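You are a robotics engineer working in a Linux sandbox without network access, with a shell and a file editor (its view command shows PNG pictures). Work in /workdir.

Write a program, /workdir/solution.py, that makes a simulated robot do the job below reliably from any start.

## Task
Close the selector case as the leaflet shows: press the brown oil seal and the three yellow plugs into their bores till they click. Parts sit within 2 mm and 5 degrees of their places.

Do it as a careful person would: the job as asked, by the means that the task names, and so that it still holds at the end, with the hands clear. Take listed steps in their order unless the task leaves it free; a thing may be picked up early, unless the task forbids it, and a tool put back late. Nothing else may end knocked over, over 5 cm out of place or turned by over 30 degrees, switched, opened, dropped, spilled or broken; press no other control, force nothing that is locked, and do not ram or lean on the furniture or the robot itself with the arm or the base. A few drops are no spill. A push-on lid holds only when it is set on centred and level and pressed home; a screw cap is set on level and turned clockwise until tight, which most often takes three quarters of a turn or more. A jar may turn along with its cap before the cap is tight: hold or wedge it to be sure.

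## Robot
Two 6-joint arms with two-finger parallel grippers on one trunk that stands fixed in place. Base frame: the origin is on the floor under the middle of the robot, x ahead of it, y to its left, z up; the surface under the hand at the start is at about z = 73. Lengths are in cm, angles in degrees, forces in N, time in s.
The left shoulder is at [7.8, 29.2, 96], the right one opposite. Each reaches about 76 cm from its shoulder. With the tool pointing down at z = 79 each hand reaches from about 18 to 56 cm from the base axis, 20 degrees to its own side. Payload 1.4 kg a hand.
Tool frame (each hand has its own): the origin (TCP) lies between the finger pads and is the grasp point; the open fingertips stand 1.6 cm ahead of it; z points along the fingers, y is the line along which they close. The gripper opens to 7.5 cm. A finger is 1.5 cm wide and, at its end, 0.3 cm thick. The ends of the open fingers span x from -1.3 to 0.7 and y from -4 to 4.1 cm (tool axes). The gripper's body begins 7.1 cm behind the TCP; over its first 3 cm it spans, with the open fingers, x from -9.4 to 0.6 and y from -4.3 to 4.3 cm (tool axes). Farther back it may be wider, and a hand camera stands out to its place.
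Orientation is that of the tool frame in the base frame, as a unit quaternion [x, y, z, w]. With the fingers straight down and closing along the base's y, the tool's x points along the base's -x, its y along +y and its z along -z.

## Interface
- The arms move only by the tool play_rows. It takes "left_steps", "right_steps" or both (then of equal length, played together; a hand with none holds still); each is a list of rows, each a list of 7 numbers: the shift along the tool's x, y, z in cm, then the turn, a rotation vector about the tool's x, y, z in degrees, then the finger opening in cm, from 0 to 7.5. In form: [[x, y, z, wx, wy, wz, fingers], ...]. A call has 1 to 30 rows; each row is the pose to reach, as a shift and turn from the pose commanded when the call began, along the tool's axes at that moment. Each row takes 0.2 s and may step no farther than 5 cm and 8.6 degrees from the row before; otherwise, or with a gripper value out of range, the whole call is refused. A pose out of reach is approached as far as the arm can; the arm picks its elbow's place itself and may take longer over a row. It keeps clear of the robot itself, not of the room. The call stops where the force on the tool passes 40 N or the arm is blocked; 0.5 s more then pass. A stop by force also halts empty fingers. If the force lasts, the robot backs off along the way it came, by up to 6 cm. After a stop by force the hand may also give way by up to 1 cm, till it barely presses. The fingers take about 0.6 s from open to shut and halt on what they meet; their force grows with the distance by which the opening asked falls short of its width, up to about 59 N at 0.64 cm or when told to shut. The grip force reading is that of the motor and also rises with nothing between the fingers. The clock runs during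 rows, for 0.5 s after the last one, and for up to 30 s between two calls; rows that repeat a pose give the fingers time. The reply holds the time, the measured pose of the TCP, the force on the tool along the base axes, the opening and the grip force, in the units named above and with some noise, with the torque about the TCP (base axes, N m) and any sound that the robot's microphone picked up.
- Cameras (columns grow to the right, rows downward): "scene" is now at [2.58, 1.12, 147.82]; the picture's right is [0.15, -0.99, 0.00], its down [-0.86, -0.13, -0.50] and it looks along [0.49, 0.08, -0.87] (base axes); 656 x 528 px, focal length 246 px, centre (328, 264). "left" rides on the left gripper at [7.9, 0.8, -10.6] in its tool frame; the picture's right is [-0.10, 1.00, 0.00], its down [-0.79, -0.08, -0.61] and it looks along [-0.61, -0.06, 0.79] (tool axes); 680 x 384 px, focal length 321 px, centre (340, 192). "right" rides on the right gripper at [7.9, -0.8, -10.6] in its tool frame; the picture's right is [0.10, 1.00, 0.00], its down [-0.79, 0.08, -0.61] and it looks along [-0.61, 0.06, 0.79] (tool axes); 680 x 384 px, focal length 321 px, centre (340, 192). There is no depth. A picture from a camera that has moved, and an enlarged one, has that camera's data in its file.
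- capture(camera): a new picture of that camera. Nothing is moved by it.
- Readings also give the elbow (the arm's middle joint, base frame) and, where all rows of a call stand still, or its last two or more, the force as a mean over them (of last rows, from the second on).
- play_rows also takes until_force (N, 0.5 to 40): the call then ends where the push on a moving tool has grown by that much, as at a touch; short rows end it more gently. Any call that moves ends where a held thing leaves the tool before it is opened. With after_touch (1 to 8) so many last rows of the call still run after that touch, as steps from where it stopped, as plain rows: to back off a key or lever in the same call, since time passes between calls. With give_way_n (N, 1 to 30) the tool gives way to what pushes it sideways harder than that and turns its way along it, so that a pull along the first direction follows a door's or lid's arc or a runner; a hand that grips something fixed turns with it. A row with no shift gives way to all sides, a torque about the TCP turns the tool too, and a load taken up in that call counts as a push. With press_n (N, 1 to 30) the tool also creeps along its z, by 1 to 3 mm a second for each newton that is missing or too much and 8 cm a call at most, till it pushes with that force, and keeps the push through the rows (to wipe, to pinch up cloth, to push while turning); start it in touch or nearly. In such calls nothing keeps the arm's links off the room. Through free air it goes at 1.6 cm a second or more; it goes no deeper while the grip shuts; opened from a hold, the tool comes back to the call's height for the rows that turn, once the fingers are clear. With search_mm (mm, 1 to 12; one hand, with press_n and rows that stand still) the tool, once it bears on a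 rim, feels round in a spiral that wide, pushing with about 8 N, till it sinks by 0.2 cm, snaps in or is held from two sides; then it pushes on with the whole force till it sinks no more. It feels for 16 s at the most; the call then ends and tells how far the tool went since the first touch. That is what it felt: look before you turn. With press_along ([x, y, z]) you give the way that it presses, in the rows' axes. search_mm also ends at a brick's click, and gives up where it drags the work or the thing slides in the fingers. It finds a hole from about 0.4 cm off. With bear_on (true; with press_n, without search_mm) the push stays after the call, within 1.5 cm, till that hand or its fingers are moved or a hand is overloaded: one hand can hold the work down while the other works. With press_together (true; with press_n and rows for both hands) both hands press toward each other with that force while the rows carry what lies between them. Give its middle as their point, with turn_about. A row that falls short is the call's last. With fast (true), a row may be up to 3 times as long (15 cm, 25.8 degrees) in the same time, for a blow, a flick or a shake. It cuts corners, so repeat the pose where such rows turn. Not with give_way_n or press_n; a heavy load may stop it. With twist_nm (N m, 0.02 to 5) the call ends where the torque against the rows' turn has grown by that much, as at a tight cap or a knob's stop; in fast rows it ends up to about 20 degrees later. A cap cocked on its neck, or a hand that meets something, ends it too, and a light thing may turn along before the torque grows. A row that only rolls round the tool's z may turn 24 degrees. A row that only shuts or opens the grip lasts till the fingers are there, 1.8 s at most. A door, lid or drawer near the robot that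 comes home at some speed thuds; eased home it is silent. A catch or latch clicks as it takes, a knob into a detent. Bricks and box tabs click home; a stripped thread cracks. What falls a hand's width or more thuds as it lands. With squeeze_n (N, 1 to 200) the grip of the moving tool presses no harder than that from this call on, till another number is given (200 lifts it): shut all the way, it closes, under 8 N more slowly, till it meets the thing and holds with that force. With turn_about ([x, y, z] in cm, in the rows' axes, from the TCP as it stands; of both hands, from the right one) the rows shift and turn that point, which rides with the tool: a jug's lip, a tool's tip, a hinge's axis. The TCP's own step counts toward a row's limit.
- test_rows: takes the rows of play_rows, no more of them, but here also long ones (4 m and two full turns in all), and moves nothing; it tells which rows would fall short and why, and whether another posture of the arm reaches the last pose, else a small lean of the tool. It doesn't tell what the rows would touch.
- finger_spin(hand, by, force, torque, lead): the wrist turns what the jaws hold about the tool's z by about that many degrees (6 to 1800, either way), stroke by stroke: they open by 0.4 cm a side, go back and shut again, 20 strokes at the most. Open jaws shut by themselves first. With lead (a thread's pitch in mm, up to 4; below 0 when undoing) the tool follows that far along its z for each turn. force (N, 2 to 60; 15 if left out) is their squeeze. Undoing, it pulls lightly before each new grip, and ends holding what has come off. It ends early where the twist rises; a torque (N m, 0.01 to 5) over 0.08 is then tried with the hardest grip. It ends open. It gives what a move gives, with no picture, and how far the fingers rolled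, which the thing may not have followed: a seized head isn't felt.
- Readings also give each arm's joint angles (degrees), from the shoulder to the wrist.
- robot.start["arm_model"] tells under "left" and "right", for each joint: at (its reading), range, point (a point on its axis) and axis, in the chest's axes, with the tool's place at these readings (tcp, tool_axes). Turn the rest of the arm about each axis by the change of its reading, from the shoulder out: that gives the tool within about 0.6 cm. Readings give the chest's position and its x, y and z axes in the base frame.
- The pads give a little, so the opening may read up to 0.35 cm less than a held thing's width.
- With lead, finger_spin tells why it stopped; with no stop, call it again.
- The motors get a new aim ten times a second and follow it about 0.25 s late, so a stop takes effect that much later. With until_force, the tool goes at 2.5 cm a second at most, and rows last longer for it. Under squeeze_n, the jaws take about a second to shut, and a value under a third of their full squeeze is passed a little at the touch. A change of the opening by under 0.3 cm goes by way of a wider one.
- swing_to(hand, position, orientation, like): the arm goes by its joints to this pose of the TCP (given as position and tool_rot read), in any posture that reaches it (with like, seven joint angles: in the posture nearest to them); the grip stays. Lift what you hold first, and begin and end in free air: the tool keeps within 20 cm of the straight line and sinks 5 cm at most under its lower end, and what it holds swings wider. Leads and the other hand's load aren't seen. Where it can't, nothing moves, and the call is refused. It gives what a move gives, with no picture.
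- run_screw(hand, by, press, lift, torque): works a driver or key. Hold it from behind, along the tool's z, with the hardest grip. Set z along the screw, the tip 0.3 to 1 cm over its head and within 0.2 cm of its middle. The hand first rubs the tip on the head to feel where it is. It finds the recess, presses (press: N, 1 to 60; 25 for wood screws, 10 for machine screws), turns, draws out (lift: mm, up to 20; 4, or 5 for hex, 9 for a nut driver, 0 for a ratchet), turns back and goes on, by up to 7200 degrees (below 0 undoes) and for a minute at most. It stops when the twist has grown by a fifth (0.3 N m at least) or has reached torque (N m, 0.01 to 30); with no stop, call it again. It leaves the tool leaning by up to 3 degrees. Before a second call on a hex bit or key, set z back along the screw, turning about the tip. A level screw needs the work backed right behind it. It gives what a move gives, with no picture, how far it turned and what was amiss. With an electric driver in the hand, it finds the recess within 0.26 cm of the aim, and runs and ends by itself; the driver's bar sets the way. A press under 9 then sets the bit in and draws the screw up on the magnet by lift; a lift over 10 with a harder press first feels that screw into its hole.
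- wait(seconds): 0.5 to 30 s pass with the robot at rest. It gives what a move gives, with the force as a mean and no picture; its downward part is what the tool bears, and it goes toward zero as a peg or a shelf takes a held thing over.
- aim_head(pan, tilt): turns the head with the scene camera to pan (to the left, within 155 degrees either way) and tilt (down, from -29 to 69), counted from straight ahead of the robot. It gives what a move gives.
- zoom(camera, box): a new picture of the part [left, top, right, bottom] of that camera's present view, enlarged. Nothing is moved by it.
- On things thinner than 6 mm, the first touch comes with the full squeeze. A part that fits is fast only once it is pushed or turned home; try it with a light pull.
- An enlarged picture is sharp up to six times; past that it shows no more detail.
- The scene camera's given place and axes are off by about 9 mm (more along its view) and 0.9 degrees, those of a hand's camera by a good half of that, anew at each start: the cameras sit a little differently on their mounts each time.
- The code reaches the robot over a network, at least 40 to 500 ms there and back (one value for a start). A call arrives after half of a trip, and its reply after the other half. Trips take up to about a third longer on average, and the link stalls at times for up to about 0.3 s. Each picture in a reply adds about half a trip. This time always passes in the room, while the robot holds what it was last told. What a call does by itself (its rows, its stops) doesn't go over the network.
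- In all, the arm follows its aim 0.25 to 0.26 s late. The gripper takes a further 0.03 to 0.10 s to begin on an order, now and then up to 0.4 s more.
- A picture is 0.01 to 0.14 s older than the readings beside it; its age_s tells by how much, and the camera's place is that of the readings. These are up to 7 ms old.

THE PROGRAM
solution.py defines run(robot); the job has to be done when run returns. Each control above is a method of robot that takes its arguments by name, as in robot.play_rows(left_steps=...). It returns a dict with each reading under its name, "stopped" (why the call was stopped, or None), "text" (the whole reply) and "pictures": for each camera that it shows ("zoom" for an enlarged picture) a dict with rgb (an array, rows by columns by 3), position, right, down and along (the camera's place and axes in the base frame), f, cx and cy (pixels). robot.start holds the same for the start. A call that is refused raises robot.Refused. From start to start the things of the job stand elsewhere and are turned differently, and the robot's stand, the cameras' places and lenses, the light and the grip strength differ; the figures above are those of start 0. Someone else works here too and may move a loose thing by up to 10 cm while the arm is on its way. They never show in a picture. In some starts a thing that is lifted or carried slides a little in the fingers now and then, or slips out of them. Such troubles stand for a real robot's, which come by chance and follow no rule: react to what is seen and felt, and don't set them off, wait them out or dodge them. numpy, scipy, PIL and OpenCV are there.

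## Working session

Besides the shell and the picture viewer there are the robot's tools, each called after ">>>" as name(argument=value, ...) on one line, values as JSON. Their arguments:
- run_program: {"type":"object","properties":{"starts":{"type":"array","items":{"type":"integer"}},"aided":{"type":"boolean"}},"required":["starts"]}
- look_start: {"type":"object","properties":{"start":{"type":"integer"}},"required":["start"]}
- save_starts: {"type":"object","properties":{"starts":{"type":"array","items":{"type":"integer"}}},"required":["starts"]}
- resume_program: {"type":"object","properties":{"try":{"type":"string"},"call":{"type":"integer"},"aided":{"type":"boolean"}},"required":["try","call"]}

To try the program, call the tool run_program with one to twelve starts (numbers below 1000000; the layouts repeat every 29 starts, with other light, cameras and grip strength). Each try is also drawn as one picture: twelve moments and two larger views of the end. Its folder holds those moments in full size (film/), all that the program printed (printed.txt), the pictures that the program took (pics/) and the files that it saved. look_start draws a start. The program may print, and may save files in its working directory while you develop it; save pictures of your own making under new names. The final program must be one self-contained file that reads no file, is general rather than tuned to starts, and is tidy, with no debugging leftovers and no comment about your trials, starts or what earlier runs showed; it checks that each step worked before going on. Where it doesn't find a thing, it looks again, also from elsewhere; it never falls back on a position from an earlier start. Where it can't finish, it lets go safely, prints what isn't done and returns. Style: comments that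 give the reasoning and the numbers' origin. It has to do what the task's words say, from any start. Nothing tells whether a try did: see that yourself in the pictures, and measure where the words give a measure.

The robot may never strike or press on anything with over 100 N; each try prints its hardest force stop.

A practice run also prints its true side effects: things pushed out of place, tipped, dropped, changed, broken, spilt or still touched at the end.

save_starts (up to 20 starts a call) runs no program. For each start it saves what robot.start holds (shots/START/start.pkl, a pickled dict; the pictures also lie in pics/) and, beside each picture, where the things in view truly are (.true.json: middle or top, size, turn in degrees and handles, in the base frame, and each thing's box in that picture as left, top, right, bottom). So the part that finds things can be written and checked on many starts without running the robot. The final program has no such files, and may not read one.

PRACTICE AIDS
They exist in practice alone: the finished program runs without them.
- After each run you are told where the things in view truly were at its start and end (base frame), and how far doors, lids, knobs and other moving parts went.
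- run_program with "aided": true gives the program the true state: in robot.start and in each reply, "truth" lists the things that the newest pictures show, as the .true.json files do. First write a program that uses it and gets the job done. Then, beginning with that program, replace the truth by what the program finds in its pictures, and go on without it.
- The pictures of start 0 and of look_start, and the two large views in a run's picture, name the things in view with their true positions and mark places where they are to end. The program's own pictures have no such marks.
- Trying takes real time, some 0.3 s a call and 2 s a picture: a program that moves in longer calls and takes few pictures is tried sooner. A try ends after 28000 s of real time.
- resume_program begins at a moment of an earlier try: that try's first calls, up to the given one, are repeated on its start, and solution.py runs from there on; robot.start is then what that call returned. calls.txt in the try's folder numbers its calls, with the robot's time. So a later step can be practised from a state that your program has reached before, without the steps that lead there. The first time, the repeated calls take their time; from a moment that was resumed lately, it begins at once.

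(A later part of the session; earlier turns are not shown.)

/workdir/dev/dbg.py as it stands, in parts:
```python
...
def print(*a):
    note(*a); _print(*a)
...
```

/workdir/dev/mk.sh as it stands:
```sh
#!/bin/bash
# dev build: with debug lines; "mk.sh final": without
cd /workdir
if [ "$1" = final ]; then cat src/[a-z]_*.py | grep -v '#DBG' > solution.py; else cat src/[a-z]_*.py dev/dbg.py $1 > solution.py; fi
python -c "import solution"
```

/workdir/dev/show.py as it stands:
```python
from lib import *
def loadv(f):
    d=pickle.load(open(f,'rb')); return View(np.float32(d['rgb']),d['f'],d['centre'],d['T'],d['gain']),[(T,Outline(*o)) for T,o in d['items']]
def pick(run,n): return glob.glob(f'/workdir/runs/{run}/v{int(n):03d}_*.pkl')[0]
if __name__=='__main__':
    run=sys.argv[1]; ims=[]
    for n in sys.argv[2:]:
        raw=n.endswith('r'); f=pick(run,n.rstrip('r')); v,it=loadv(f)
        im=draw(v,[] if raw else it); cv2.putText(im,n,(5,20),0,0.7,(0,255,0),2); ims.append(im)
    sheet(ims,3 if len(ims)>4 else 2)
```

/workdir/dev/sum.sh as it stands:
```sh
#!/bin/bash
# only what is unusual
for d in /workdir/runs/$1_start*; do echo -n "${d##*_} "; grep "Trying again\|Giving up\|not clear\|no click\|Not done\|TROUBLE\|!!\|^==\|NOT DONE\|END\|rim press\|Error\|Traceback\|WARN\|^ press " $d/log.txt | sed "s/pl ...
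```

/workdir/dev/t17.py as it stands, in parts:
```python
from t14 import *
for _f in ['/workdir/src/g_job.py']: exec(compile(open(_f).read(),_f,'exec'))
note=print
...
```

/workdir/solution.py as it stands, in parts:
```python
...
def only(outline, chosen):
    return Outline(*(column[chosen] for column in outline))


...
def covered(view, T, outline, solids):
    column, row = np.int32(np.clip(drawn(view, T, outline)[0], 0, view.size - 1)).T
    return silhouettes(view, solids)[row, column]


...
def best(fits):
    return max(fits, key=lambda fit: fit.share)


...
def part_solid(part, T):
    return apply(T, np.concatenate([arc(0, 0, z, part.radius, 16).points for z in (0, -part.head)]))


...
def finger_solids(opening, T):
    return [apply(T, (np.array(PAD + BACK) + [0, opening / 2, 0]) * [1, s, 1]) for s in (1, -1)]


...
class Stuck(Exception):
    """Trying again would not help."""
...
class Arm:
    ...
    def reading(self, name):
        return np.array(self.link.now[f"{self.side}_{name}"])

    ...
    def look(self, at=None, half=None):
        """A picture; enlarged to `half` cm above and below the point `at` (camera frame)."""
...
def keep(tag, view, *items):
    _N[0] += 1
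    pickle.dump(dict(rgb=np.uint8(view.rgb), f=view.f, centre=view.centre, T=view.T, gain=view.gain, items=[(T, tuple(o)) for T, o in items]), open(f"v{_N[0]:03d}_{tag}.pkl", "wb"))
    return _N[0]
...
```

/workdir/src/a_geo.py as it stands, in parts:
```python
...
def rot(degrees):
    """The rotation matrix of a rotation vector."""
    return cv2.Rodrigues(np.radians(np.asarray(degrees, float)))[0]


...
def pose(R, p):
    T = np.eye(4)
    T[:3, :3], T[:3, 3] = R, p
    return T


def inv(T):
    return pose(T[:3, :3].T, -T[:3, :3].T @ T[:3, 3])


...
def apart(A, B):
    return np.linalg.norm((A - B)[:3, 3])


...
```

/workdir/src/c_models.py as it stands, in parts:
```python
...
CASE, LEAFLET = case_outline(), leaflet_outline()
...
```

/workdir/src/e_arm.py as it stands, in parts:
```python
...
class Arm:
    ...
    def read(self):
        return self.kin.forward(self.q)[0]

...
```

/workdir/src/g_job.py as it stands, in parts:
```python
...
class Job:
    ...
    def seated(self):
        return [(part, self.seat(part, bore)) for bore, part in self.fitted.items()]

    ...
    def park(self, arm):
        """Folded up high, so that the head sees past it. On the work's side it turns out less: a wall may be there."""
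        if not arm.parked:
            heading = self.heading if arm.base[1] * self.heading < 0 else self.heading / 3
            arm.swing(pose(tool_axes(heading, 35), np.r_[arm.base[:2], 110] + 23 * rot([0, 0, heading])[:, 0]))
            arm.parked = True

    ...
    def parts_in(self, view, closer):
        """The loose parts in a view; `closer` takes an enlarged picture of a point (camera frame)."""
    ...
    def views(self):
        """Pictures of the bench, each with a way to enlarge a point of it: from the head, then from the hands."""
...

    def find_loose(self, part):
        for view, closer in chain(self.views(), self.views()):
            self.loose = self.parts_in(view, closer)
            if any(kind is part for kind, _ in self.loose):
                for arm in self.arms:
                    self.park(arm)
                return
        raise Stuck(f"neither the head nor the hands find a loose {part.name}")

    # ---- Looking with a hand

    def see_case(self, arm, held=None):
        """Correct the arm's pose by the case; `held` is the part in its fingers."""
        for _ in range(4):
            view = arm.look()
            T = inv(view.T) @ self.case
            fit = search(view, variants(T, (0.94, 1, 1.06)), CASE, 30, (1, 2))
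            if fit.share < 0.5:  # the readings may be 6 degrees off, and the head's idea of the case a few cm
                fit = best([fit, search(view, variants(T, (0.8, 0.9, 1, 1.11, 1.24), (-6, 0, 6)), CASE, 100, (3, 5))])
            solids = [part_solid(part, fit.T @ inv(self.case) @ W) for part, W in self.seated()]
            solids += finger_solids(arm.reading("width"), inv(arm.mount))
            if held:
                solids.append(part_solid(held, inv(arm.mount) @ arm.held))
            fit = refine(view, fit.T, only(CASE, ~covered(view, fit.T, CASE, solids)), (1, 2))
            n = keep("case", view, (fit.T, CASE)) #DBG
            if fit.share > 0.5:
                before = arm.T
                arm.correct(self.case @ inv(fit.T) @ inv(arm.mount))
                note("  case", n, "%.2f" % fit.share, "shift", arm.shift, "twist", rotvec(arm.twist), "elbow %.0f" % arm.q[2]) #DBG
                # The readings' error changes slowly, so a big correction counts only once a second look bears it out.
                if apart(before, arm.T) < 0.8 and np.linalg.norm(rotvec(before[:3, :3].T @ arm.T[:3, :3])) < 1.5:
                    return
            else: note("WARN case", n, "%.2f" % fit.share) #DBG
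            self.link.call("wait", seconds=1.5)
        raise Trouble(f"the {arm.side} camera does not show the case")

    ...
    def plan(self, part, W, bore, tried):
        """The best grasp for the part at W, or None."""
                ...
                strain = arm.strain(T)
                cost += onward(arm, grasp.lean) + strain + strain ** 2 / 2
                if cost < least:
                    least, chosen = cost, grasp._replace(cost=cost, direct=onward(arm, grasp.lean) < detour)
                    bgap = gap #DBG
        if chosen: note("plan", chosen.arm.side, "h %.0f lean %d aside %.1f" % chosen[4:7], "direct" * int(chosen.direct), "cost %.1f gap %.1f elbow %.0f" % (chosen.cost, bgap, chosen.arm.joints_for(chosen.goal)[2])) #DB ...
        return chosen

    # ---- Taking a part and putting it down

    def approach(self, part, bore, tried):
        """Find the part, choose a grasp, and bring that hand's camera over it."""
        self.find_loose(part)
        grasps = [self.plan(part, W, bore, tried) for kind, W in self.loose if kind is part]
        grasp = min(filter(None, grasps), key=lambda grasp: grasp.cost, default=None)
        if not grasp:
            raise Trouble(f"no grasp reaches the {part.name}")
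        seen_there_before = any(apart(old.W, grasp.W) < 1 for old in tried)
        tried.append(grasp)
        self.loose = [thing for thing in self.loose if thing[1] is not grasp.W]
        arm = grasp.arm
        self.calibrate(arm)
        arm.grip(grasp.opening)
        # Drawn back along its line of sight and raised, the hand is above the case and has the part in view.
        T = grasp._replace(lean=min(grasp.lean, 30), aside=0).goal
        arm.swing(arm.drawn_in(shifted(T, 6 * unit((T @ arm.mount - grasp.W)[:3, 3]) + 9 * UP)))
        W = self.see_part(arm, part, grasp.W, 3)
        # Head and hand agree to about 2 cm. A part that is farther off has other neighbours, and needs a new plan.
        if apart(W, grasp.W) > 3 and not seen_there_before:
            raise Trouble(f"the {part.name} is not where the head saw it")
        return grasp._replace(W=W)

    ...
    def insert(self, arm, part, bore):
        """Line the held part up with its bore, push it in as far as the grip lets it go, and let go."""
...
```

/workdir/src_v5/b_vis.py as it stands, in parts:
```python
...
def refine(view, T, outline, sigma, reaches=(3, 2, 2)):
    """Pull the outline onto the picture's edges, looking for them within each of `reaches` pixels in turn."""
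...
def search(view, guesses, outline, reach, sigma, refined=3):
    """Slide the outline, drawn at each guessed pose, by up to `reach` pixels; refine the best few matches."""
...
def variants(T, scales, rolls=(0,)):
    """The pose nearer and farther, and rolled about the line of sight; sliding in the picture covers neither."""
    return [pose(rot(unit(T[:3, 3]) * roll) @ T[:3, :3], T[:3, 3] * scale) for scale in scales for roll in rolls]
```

```bash
cd /workdir; head -1 runs/035_start177/log.txt; awk '/== narrow plug far/,0' runs/035_start177/log.txt | grep -v truth | head -24 | cut -c1-150; for r in 031_start148 030_start32 030_start61 030_start90 030_start119; do head -1 runs/$r/log.txt; done; dev/sum.sh 035 | cut -c1-600
```

```text
leaflet 1.00 [10.19 17.15 -6.62] case [54.36  1.25 80.5 ] [  0.    -0.   -90.06]
== narrow plug far t=200
hand view 3 60 [ 32.69  26.11 103.35]
scene 62 narrow plug 0.75 [65.61 -0.76 73.67] in case [ 1.07 10.11 -5.8 ]
Trying again: no grasp reaches the narrow plug.
hand view 3 66 [ 32.65  26.11 103.33]
scene 68 narrow plug 0.76 [65.54 -0.78 73.64] in case [ 1.06 10.   -5.8 ]
Trying again: no grasp reaches the narrow plug.
hand view 3 72 [ 32.74  26.12 103.47]
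scene 74 narrow plug 0.76 [65.61 -0.76 73.63] in case [ 1.03 10.07 -5.8 ]
Trying again: no grasp reaches the narrow plug.
hand view 3 78 [ 32.66  26.19 103.44]
scene 80 narrow plug 0.74 [65.58 -0.85 73.67] in case [ 1.16 10.08 -5.8 ]
Trying again: no grasp reaches the narrow plug.
hand view 3 84 [ 32.66  26.11 103.54]
scene 86 narrow plug 0.76 [65.56 -0.81 73.68] in case [ 1.13 10.07 -5.8 ]
Trying again: no grasp reaches the narrow plug.
hand view 3 90 [ 32.75  26.11 103.5 ]
scene 92 narrow plug 0.74 [65.54 -0.78 73.61] in case [ 1.04  9.98 -5.8 ]
Trying again: no grasp reaches the narrow plug.
hand view 3 96 [ 32.6   26.18 103.38]
scene 98 narrow plug 0.76 [65.56 -0.8  73.71] in case [ 1.14 10.09 -5.8 ]
Trying again: no grasp reaches the narrow plug.
hand view 3 102 [ 32.71  26.13 103.44]
scene 104 narrow plug 0.74 [65.53 -0.77 73.65] in case [ 1.07 10.01 -5.8 ]
leaflet 1.00 [10.22 17.21 -6.6 ] case [52.34  1.43 80.5 ] [ -0.    -0.   -88.81]
leaflet 1.00 [10.19 17.19 -6.64] case [53.72  0.59 80.5 ] [ -0.     0.   -90.26]
leaflet 0.92 [10.22 17.21 -6.64] case [52.82  2.46 80.5 ] [  0.     0.   -89.87]
leaflet 1.00 [10.18 17.14 -6.61] case [53.29  1.23 80.5 ] [ -0.    -0.   -90.24]
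leaflet 0.95 [10.19 17.18 -6.62] case [53.53  1.62 80.5 ] [  0.     0.   -89.83]
start116 =seal p7 r16 S =wide p7 S =far p7 p16 S =near p7 p16 S =seal =wide =far END t=454 
start121 =seal p7 r16 S =wide Giving up: neither the head nor the hands find a loose wide plug. Not done: the wide plug is not pressed home in the wide bore. Not done: the narrow plug is not pressed home in the far bore. Not done: the narrow plug is not pressed home in the near bore. END t=195 
start129 =seal WARN part 14 0.00 WARN part 15 0.05 Trying again: the left camera does not show the oil seal where it should be. p7 r16 S =wide p7 S =far p7 p16 S =near Giving up: neither the head nor the hands find a loose narrow plug. Not done: the narrow plug is not pressed home in the near bore. END t=321 
start134 =seal p7 r16 S =wide p7 S =far WARN case 60 0.28 WARN case 61 0.23 WARN case 62 0.18 p7 p16 S =near Trying again: the fingers did not come to rest around the narrow plug.   !! 226 play_rows None ['left hand out of reach, approached as far as the arm can: row 2 (row 2: the arm is stretched; short by 0.7 cm and 0.0 degrees)'] p7 p16 S =seal =wide =far END t=419 
start146 =seal p7 r16 S =wide p7 S =far p7 p16 S =near p7 p16 S =seal =wide =far END t=456 
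start177 =seal p7 p11 r16 S =wide p7 S =far Trying again: no grasp reaches the narrow plug. Trying again: no grasp reaches the narrow plug. Trying again: no grasp reaches the narrow plug. Trying again: no grasp reaches the narrow plug. Trying again: no grasp reaches the narrow plug. Trying again: no grasp reaches the narrow plug. Trying again: no grasp reaches the narrow plug. Trying again: no grasp reaches the narrow plug. Trying again: no grasp reaches the narrow plug. Trying again: no grasp reaches the narrow plug. Giving up: ten attempts at the narrow plug have failed. Not done: the narrow
```

```bash
cd /workdir; grep -B6 -A8 "WARN case 60" runs/035_start134/log.txt | cut -c1-150; cd dev; python show.py 035_start134 60 61 62 63
```

```text
  case 56 0.98 shift [1.33 0.07 0.2 ] twist [-2.65  0.76  0.05] elbow 84
  part 57 0.67 [56.65 23.64 83.75] [-0.06  0.46] in tool [ 0.16 -0.01  1.14] [-25.22   0.08 -51.45]
  offset [ 0.04 -0.04  1.55] tilt 0.5 clicks 1 F [-0.3, 0.9, 2.5] [-1.2, 1.1, 0.3]
  case 58 0.93 shift [1.32 0.09 0.2 ] twist [-2.61  0.7   0.06] elbow 85
  part 59 0.67 [56.7  23.66 82.69] [-0.07  0.03] in tool [ 0.16 -0.01  1.15] [-25.22   0.11 -51.45]
  offset [ 0.09 -0.01  0.49] tilt 0.1 clicks 1 F [0.5, 0.4, 2.3] [-0.4, -0.4, 0.5]
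WARN case 60 0.28
WARN case 61 0.23
WARN case 62 0.18
  case 63 0.89 shift [1.34 0.1  0.17] twist [-2.47  0.73  0.18] elbow 86
  part 64 0.67 [56.5  23.6  82.39] [ 0.23 -0.04] in tool [ 0.16 -0.01  1.15] [-25.24   0.12 -51.44]
  offset [-0.12 -0.06  0.19] tilt 0.2 clicks 1 F [0.2, 0.7, 2.7] [-0.3, -0.3, 0.1]
  case 65 0.91 shift [1.32 0.08 0.2 ] twist [-2.61  0.7   0.07] elbow 86
  part 66 0.66 [56.61 23.64 82.65] [-0.29 -0.03] in tool [ 0.15 -0.01  1.15] [-25.23   0.16 -51.44]
  offset [ 0.01 -0.03  0.45] tilt 0.3 clicks 1 F [0.5, 0.4, 3.1] [-0.7, -0.1, -0.1]
```

View /workdir/pics/z.png

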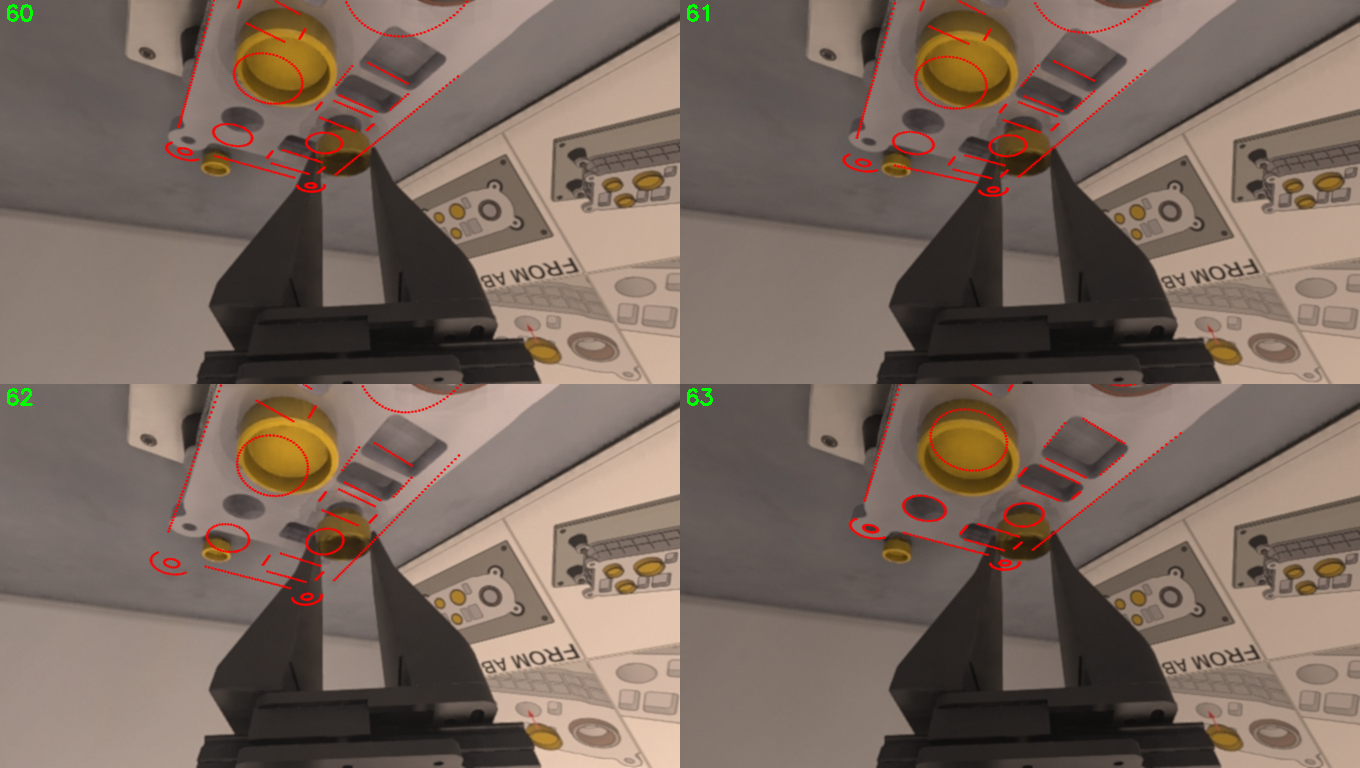

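```bash
cd /workdir/dev; cat > t24.py <<'E'
from show import *
import re
from multiprocessing import Pool
def one(d):
    L=open(d+'/log.txt').read().splitlines(); v=[np.array(x.split(),float) for x in re.findall(r'\[([^\]]*)\]',L[0])]
    C=pose(rot(v[2]),v[1]); out=[]
    for f in sorted(glob.glob(d+'/v*_case.pkl')):
        view,it=loadv(f); T=inv(view.T)@C; ref=it[0][0]
        a=search(view,variants(T,(0.94,1,1.06)),CASE,30,(1,2))
        b=refine(view,T,CASE,(1,2),(8,5,3,2))
        out.append((f,a.share,b.share,apart(a.T,ref),apart(b.T,ref),apart(T,ref)))
    return out
if __name__=='__main__':
    with Pool(8) as p: R=sum(p.map(one,sorted(glob.glob('../runs/03[15]_start*'))),[])
    a=np.array([r[1:] for r in R]); print(len(a),'search<.5',(a[:,0]<.5).sum(),'refine<.5',(a[:,1]<.5).sum(),'both',((a[:,0]<.5)&(a[:,1]<.5)).sum())
    for r in R:
        if r[1]<0.55 or (r[2]>r[1] and r[4]>0.15): print(r[0][8:],np.round(r[1:],2))
E
nproc; OMP_NUM_THREADS=1 timeout 550 python t24.py
```

```text
2
449 search<.5 5 refine<.5 32 both 2
031_start117/v115_case.pkl [0.53 0.52 0.04 0.04 0.3 ]
031_start148/v138_case.pkl [0.48 0.48 0.01 0.01 0.29]
031_start60/v120_case.pkl [0.53 0.54 0.   0.   0.27]
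031_start62/v108_case.pkl [0.53 0.53 0.04 0.04 0.27]
031_start64/v097_case.pkl [0.55 0.55 0.02 0.02 0.29]
031_start65/v087_case.pkl [0.5  0.51 0.02 0.02 0.24]
031_start66/v096_case.pkl [0.51 0.51 0.04 0.03 0.21]
031_start87/v104_case.pkl [0.52 0.52 0.02 0.02 0.26]
031_start92/v101_case.pkl [0.53 0.53 0.01 0.01 0.08]
035_start116/v106_case.pkl [0.5  0.49 0.06 0.06 0.26]
035_start134/v060_case.pkl [0.17 0.66 0.19 1.78 1.77]
035_start134/v061_case.pkl [0.16 0.65 0.13 1.44 1.43]
035_start134/v062_case.pkl [0.13 0.64 0.1  1.51 1.49]
035_start134/v107_case.pkl [0.5  0.5  0.   0.   0.23]
```

```bash
cd /workdir; cat > dev/ed2.py <<'E'
def edit(p, pairs):
    s=open(p).read()
    for a,b in pairs:
        if isinstance(a,tuple): a=s[s.index(a[0]):s.index(a[1])]
        assert s.count(a)==1,(p,a,s.count(a))
        s=s.replace(a,b)
    open(p,'w').write(s)
E
python - <<'E'
import sys; sys.path.insert(0,'dev')
from ed2 import edit
edit('src/g_job.py',[
(("    def find_loose(self, part):","    # ---- Looking with a hand"),''),
(("    def see_case(self",'            n = keep("case"'),'''    def fit_case(self, view, arm, held):
        """The case in a hand's picture, by the edges that the fingers and the parts leave in sight."""
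        def refined(T, reaches=(3, 2, 2)):
            solids = [part_solid(part, T @ inv(self.case) @ W) for part, W in self.seated()]
            solids += finger_solids(arm.reading("width"), inv(arm.mount))
            if held:
                solids.append(part_solid(held, inv(arm.mount) @ arm.held))
            return refine(view, T, only(CASE, ~covered(view, T, CASE, solids)), (1, 2), reaches)

        T = inv(view.T) @ self.case
        fit = best([refined(T, (8, 5, 3, 2, 2)), refined(search(view, variants(T, (0.94, 1, 1.06)), CASE, 30, (1, 2)).T)])
        if fit.share < 0.5:  # the readings may be 6 degrees off, and the head's idea of the case a few cm
            wider = search(view, variants(T, (0.8, 0.9, 1, 1.11, 1.24), (-6, 0, 6)), CASE, 100, (3, 5))
            fit = best([fit, refined(wider.T)])
        return fit

    def see_case(self, arm, held=None):
        """Correct the arm's pose by the case; `held` is the part in its fingers."""
        for _ in range(4):
            view = arm.look()
            fit = self.fit_case(view, arm, held)
'''),
('''        fit = best([refined(T, (8, 5, 3, 2, 2)), refined(search(view, variants(T, (0.94, 1, 1.06)), CASE, 30, (1, 2)).T)])
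''','''        near = search(view, variants(T, (0.94, 1, 1.06)), CASE, 30, (1, 2))
        fit = best([refined(T, (8, 5, 3, 2, 2)), refined(near.T)])
'''),
(("    # ---- Taking a part and putting it down","        seen_there_before ="),'''    def choose(self, part, bore, tried):
        """Look from place after place, twice round, till a loose part of this kind is seen that can be taken."""
        for view, closer in chain(self.views(), self.views()):
            self.loose = self.parts_in(view, closer)
            grasps = [self.plan(part, W, bore, tried) for kind, W in self.loose if kind is part]
            if any(grasps):
                for arm in self.arms:
                    self.park(arm)
                return min(filter(None, grasps), key=lambda grasp: grasp.cost)
        raise Stuck(f"no loose {part.name} is found that a hand can take")

    # ---- Taking a part and putting it down

    def approach(self, part, bore, tried):
        """Choose a part and a grasp, and bring that hand's camera over it."""
        grasp = self.choose(part, bore, tried)
'''),
])
E
dev/mk.sh final; awk 'length>120' solution.py; dev/mk.sh
```

```text
(no output)
```

>>> run_program(starts=[148,177,206,235,175,158,163,150,67,68,69,70], aided=true)

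```text
start 148: the program ran to its end; ended at 344 s after 255 calls; force stops 0; side effects: none; picture: runs/036_start148/film.png
truly, at the start (base frame, cm): oil seal middle [45.1, 21.3, 73.6], turned 138.0 degrees; wide bore plug middle [52.5, 22.1, 73.8], turned -119.0 degrees; narrow bore plug middle [32.5, 0.8, 73.8], turned 5.0 degrees; star knob middle [47.8, 40.7, 74.0], turned -90.0 degrees; star knob middle [55.3, 40.7, 74.0], turned -90.0 degrees
truly, at the end (base frame, cm): oil seal middle [53.7, 6.2, 80.5], turned 124.0 degrees; wide bore plug middle [51.7, 0.2, 80.7], turned -148.0 degrees; narrow bore plug middle [51.5, -4.2, 80.6], turned -20.0 degrees; narrow bore plug middle [55.7, -2.4, 80.6], turned -16.0 degrees; star knob middle [47.8, 40.7, 74.0], turned -90.0 degrees; star knob middle [55.3, 40.7, 74.0], turned -90.0 degrees
truly, parts that move: yellow tilting fixture turns from 0 (shut) to 40 (open) degrees: -0 at the start, -0 to -0 on the way, -0 at the end
Trying again: the left camera does not show the wide plug where it should be.

start 177: the program ran to its end; ended at 396 s after 258 calls; force stops 0; side effects: none; picture: runs/036_start177/film.png
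truly, at the start (base frame, cm): oil seal middle [45.1, 21.3, 73.6], turned 138.0 degrees; wide bore plug middle [52.5, 22.1, 73.8], turned -119.0 degrees; narrow bore plug middle [65.4, 0.2, 73.8], turned -4.0 degrees; narrow bore plug middle [32.5, 0.8, 73.8], turned 5.0 degrees; star knob middle [47.8, 40.7, 74.0], turned -90.0 degrees; star knob middle [55.3, 40.7, 74.0], turned -90.0 degrees
truly, at the end (base frame, cm): oil seal middle [53.7, 6.2, 80.5], turned 124.0 degrees; wide bore plug middle [51.7, 0.2, 80.7], turned -143.0 degrees; narrow bore plug middle [51.5, -4.2, 80.7], turned -7.0 degrees; narrow bore plug middle [55.7, -2.4, 80.6], turned -15.0 degrees; star knob middle [47.8, 40.7, 74.0], turned -90.0 degrees
truly, parts that move: yellow tilting fixture turns from 0 (shut) to 40 (open) degrees: -0 at the start, -0 to -0 on the way, -0 at the end

start 206: the program ran to its end; ended at 421 s after 264 calls; force stops 0; side effects: none; picture: runs/036_start206/film.png
truly, at the start (base frame, cm): oil seal middle [45.1, 21.3, 73.6], turned 138.0 degrees; wide bore plug middle [52.5, 22.1, 73.8], turned -119.0 degrees; narrow bore plug middle [65.4, 0.2, 73.8], turned -4.0 degrees; narrow bore plug middle [32.5, 0.8, 73.8], turned 5.0 degrees; star knob middle [47.8, 40.7, 74.0], turned -90.0 degrees; yellow tilting fixture middle [53.1, 61.8, 79.5], turned to -0.0 degrees (shut 0.0, open 40.0); star knob middle [55.3, 40.7, 74.0], turned -90.0 degrees
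truly, at the end (base frame, cm): oil seal middle [53.7, 6.2, 80.5], turned 124.0 degrees; wide bore plug middle [51.7, 0.2, 80.7], turned -142.0 degrees; narrow bore plug middle [51.5, -4.2, 80.6], turned -11.0 degrees; narrow bore plug middle [55.7, -2.4, 80.7], turned -16.0 degrees; star knob middle [47.8, 40.7, 74.0], turned -90.0 degrees
truly, parts that move: yellow tilting fixture turns from 0 (shut) to 40 (open) degrees: -0 at the start, -0 to -0 on the way, -0 at the end

start 235: the program ran to its end; ended at 406 s after 245 calls; force stops 0; side effects: none; picture: runs/036_start235/film.png
truly, at the start (base frame, cm): oil seal middle [45.1, 21.3, 73.6], turned 138.0 degrees; wide bore plug middle [52.5, 22.1, 73.8], turned -119.0 degrees; narrow bore plug middle [65.4, 0.2, 73.8], turned -4.0 degrees; narrow bore plug middle [32.5, 0.8, 73.8], turned 5.0 degrees; star knob middle [47.8, 40.7, 74.0], turned -90.0 degrees; star knob middle [55.3, 40.7, 74.0], turned -90.0 degrees
truly, at the end (base frame, cm): oil seal middle [53.7, 6.2, 80.5], turned 124.0 degrees; wide bore plug middle [51.7, 0.2, 80.7], turned -142.0 degrees; narrow bore plug middle [51.5, -4.2, 80.6], turned -30.0 degrees; narrow bore plug middle [55.7, -2.4, 80.6], turned -15.0 degrees; star knob middle [47.8, 40.7, 74.0], turned -90.0 degrees
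truly, parts that move: yellow tilting fixture turns from 0 (shut) to 40 (open) degrees: -0 at the start, -0 to -0 on the way, -0 at the end

start 175: the program ran to its end; ended at 465 s after 253 calls; force stops 0; side effects: none; picture: runs/036_start175/film.png
truly, at the start (base frame, cm): oil seal middle [44.2, 15.7, 73.6], turned 75.0 degrees; wide bore plug middle [66.6, -7.2, 73.8], turned -41.0 degrees; narrow bore plug middle [54.0, -24.2, 73.8], turned 87.0 degrees; narrow bore plug middle [40.5, -7.8, 73.8], turned 117.0 degrees; star knob middle [47.8, 35.7, 74.0], turned -90.0 degrees
truly, at the end (base frame, cm): oil seal middle [53.7, 1.2, 80.5], turned 65.0 degrees; wide bore plug middle [51.7, -4.8, 80.7], turned -45.0 degrees; narrow bore plug middle [51.5, -9.2, 80.7], turned 104.0 degrees; narrow bore plug middle [55.7, -7.4, 80.7], turned 109.0 degrees; star knob middle [47.8, 35.7, 74.0], turned -90.0 degrees
truly, parts that move: yellow tilting fixture turns from 0 (shut) to 40 (open) degrees: -0 at the start, -0 to -0 on the way, -0 at the end

start 158: the program ran to its end; ended at 337 s after 230 calls; force stops 0; side effects: none; picture: runs/036_start158/film.png
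truly, at the start (base frame, cm): oil seal middle [45.0, 25.5, 73.6], turned 90.0 degrees; wide bore plug middle [39.2, 50.2, 73.8], turned -154.0 degrees; narrow bore plug middle [21.6, 26.6, 73.8], turned 109.0 degrees; narrow bore plug middle [56.5, 26.8, 73.8], turned -155.0 degrees; leaflet middle [57.0, 55.1, 86.3], turned -42.0 degrees; star knob middle [10.3, 67.9, 74.0], turned -45.0 degrees; star knob middle [5.0, 62.6, 74.0], turned -45.0 degrees
truly, at the end (base frame, cm): oil seal middle [33.6, 42.4, 80.5], turned 125.0 degrees; wide bore plug middle [36.4, 36.7, 80.7], turned -156.0 degrees; narrow bore plug middle [39.4, 33.4, 80.6], turned 174.0 degrees; narrow bore plug middle [41.1, 37.7, 80.6], turned -144.0 degrees

start 163: the program ran to its end; ended at 415 s after 262 calls; force stops 0; side effects: none; picture: runs/036_start163/film.png
truly, at the start (base frame, cm): oil seal middle [67.2, 26.9, 73.6], turned 9.0 degrees; wide bore plug middle [41.2, 15.6, 73.8], turned 156.0 degrees; narrow bore plug middle [51.6, 5.8, 73.8], turned -68.0 degrees; narrow bore plug middle [66.0, 9.6, 73.8], turned 59.0 degrees; star knob middle [24.4, 53.7, 74.0], turned -45.0 degrees; leaflet middle [69.9, 46.4, 86.3], turned -46.0 degrees
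truly, at the end (base frame, cm): oil seal middle [47.7, 28.2, 80.5], turned 52.0 degrees; wide bore plug middle [50.5, 22.6, 80.7], turned 170.0 degrees; narrow bore plug middle [55.2, 23.6, 80.6], turned -47.0 degrees; narrow bore plug middle [53.5, 19.3, 80.6], turned 50.0 degrees; star knob middle [19.1, 48.4, 74.0], turned -45.0 degrees; star knob middle [24.4, 53.7, 74.0], turned -45.0 degrees
Trying again: the left camera does not show the oil seal where it should be.

start 150: the program ran to its end; ended at 368 s after 232 calls; force stops 0; side effects: none; picture: runs/036_start150/film.png
truly, at the start (base frame, cm): oil seal middle [35.5, -15.7, 73.6], turned -157.0 degrees; wide bore plug middle [23.5, -26.9, 73.8], turned -27.0 degrees; narrow bore plug middle [55.9, -38.4, 73.8], turned -32.0 degrees; leaflet middle [51.2, -64.7, 86.3], turned -133.0 degrees; star knob middle [62.6, -5.0, 74.0], turned -135.0 degrees
truly, at the end (base frame, cm): oil seal middle [42.4, -33.6, 80.5], turned 172.0 degrees; wide bore plug middle [36.7, -36.4, 80.7], turned -49.0 degrees; narrow bore plug middle [33.5, -39.4, 80.6], turned -68.0 degrees; narrow bore plug middle [37.7, -41.1, 80.6], turned -66.0 degrees; leaflet middle [51.2, -64.7, 86.3], turned -133.0 degrees

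start 67: the program ran to its end; ended at 308 s after 217 calls; force stops 0; side effects: none; picture: runs/036_start67/film.png
truly, at the start (base frame, cm): oil seal middle [38.7, 9.3, 73.6], turned -133.0 degrees; wide bore plug middle [50.7, 21.4, 73.8], turned -69.0 degrees; narrow bore plug middle [40.6, -5.6, 73.8], turned 37.0 degrees; narrow bore plug middle [57.7, 19.8, 73.8], turned 11.0 degrees; star knob middle [47.8, 40.7, 74.0], turned -90.0 degrees; star knob middle [55.3, 40.7, 74.0], turned -90.0 degrees
truly, at the end (base frame, cm): oil seal middle [53.7, 6.2, 80.5], turned -127.0 degrees; wide bore plug middle [51.7, 0.2, 80.7], turned -92.0 degrees; narrow bore plug middle [55.7, -2.4, 80.7], turned 30.0 degrees; narrow bore plug middle [51.5, -4.2, 80.6], turned -16.0 degrees; star knob middle [47.8, 40.7, 74.0], turned -90.0 degrees
truly, parts that move: yellow tilting fixture turns from 0 (shut) to 40 (open) degrees: -0 at the start, -0 to -0 on the way, -0 at the end

start 68: the program ran to its end; ended at 371 s after 278 calls; force stops 0; side effects: none; picture: runs/036_start68/film.png
truly, at the start (base frame, cm): oil seal middle [40.0, -3.1, 73.6], turned -163.0 degrees; wide bore plug middle [35.5, 20.6, 73.8], turned 88.0 degrees; narrow bore plug middle [31.7, -5.3, 73.8], turned 48.0 degrees; narrow bore plug middle [55.6, -14.0, 73.8], turned -21.0 degrees; star knob middle [47.8, 40.7, 74.0], turned -90.0 degrees
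truly, at the end (base frame, cm): oil seal middle [53.7, 6.2, 80.5], turned -131.0 degrees; wide bore plug middle [51.7, 0.2, 80.7], turned 72.0 degrees; narrow bore plug middle [55.7, -2.4, 80.7], turned 28.0 degrees; narrow bore plug middle [51.5, -4.2, 80.6], turned -59.0 degrees; star knob middle [47.8, 40.7, 74.0], turned -90.0 degrees
truly, parts that move: yellow tilting fixture turns from 0 (shut) to 40 (open) degrees: -0 at the start, -0 to -0 on the way, -0 at the end
Trying again: the left camera does not show the oil seal where it should be.

start 69: the program ran to its end; ended at 297 s after 219 calls; force stops 0; side effects: none; picture: runs/036_start69/film.png
truly, at the start (base frame, cm): oil seal middle [55.3, 24.5, 73.6], turned 77.0 degrees; wide bore plug middle [52.4, 17.3, 73.8], turned 132.0 degrees; narrow bore plug middle [45.0, 12.9, 73.8], turned -172.0 degrees; narrow bore plug middle [37.4, -12.4, 73.8], turned -119.0 degrees; yellow tilting fixture middle [53.1, 56.8, 79.5], turned to -0.0 degrees (shut 0.0, open 40.0); star knob middle [47.8, 35.7, 74.0], turned -90.0 degrees; star knob middle [55.3, 35.7, 74.0], turned -90.0 degrees
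truly, at the end (base frame, cm): oil seal middle [53.7, 1.2, 80.5], turned 51.0 degrees; wide bore plug middle [51.7, -4.8, 80.7], turned 110.0 degrees; narrow bore plug middle [51.5, -9.2, 80.6], turned 165.0 degrees; narrow bore plug middle [55.7, -7.4, 80.6], turned -123.0 degrees; star knob middle [47.8, 35.7, 74.0], turned -90.0 degrees; star knob middle [55.3, 35.7, 74.0], turned -90.0 degrees
truly, parts that move: yellow tilting fixture turns from 0 (shut) to 40 (open) degrees: -0 at the start, -0 to -0 on the way, -0 at the end

start 70: the program ran to its end; ended at 296 s after 219 calls; force stops 0; side effects: none; picture: runs/036_start70/film.png
truly, at the start (base frame, cm): oil seal middle [39.7, 11.4, 73.6], turned -171.0 degrees; wide bore plug middle [49.6, 18.6, 73.8], turned 151.0 degrees; narrow bore plug middle [60.9, -22.1, 73.8], turned 123.0 degrees; narrow bore plug middle [47.9, -24.4, 73.8], turned -161.0 degrees; star knob middle [47.8, 40.7, 74.0], turned -90.0 degrees; star knob middle [55.3, 40.7, 74.0], turned -90.0 degrees
truly, at the end (base frame, cm): oil seal middle [53.7, 6.2, 80.5], turned -169.0 degrees; wide bore plug middle [51.7, 0.2, 80.7], turned 120.0 degrees; narrow bore plug middle [51.5, -4.2, 80.6], turned 145.0 degrees; narrow bore plug middle [55.7, -2.4, 80.7], turned -139.0 degrees; star knob middle [47.8, 40.7, 74.0], turned -90.0 degrees
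```

```bash
cd /workdir; dev/sum.sh 036 | cut -c1-420; cat runs/036_start*/log.txt | grep "  proud" | awk '{print $2}' | sort -n | uniq -c | tr '\n' ' '; echo; grep -h "^plan.*lean [45]" runs/036_start{148,177,206,235,175}/log.txt
```

```text
start148 =seal p7 r16 S =wide WARN part 42 0.00 WARN part 43 0.28 Trying again: the left camera does not show the wide plug where it should be. p7 S =far p7 p16 S =near p7 p16 S =seal =wide =far END t=344 
start150 =seal p7 r16 S =wide   !! 94 play_rows None ['right hand out of reach, approached as far as the arm can: row 4 (row 4: joint 4 at its end (1 is at the shoulder); short by 0.7 cm and 0.0 degrees)'] p7 S =far p7 p16 S =near p7 p16 S =seal =wide =far END t=368 
start158 =seal p7 r16 S =wide p7 S =far p7 p16 S =near   !! 178 play_rows None ['left hand out of reach, approached as far as the arm can: row 3 (row 3: joint 4 at its end (1 is at the shoulder); short by 0.5 cm and 0.0 degrees)'] p7 p16 S =seal =wide =far END t=337 
start163 =seal WARN part 11 0.00 WARN part 12 0.09 Trying again: the left camera does not show the oil seal where it should be. p7 r16 S =wide p7 S =far p7 p16 S =near p7 p16 S =seal =wide =far END t=414 
start175 =seal p7 p11 r16 S =wide p7 S =far p7 p16 S =near p7 p16 S =seal =wide =far END t=464 
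start177 =seal p7 r16 S =wide p7 S =far p7 p16 S =near p7 p16 S =seal =wide =far END t=396 
start206 =seal p7 r16 S =wide p7 S =far p7 p16 S =near p7 p16 S =seal =wide =far END t=421 
start235 =seal p7 r16 S =wide p7 S =far p7 p16 S =near p7 p16 S =seal =wide =far END t=406 
start67 =seal p7 p11 r16 S =wide p7 S =far p7 p16 S =near p7 p16 S =seal =wide =far END t=308 
start68 =seal WARN part 11 0.05 WARN part 12 0.13 Trying again: the left camera does not show the oil seal where it should be. p7 p11 r16 S =wide p7 S =far p7 p16 S r16 =near p7 p16 S =seal =wide =far END t=371 
start69 =seal p7 r16 S =wide p7 S =far p7 p16 S =near p7 p16 S =seal =wide =far END t=297 
start70 =seal p7 p11 r16 S =wide WARN part 40 0.27 p7 S =far p7 p16 S =near p7 p16 S =seal =wide =far END t=296 
      6 -0.00       6 0.00      31 0.01      23 0.02      14 0.03       3 0.04       1 0.06       1 0.07       1 0.09       1 0.11       2 0.12       2 0.14       3 0.15       2 0.16       1 0.18 
plan right h 58 lean 50 aside 0.0  cost 19.3 gap 0.4 elbow 46
plan right h 43 lean 50 aside 1.9  cost 19.4 gap 0.3 elbow 54
plan right h 37 lean 50 aside 1.9  cost 22.4 gap 0.1 elbow 46
plan right h 37 lean 46 aside 1.9  cost 19.3 gap 0.4 elbow 50
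plan right h 41 lean 50 aside 1.9  cost 20.3 gap 0.3 elbow 50
plan right h 36 lean 50 aside 1.9  cost 19.0 gap 0.2 elbow 58
plan right h 36 lean 50 aside 1.9  cost 22.5 gap 0.1 elbow 45
plan right h 56 lean 50 aside 0.0  cost 19.0 gap 0.4 elbow 47
plan right h 31 lean 50 aside 1.4  cost 15.7 gap 1.0 elbow 51
```

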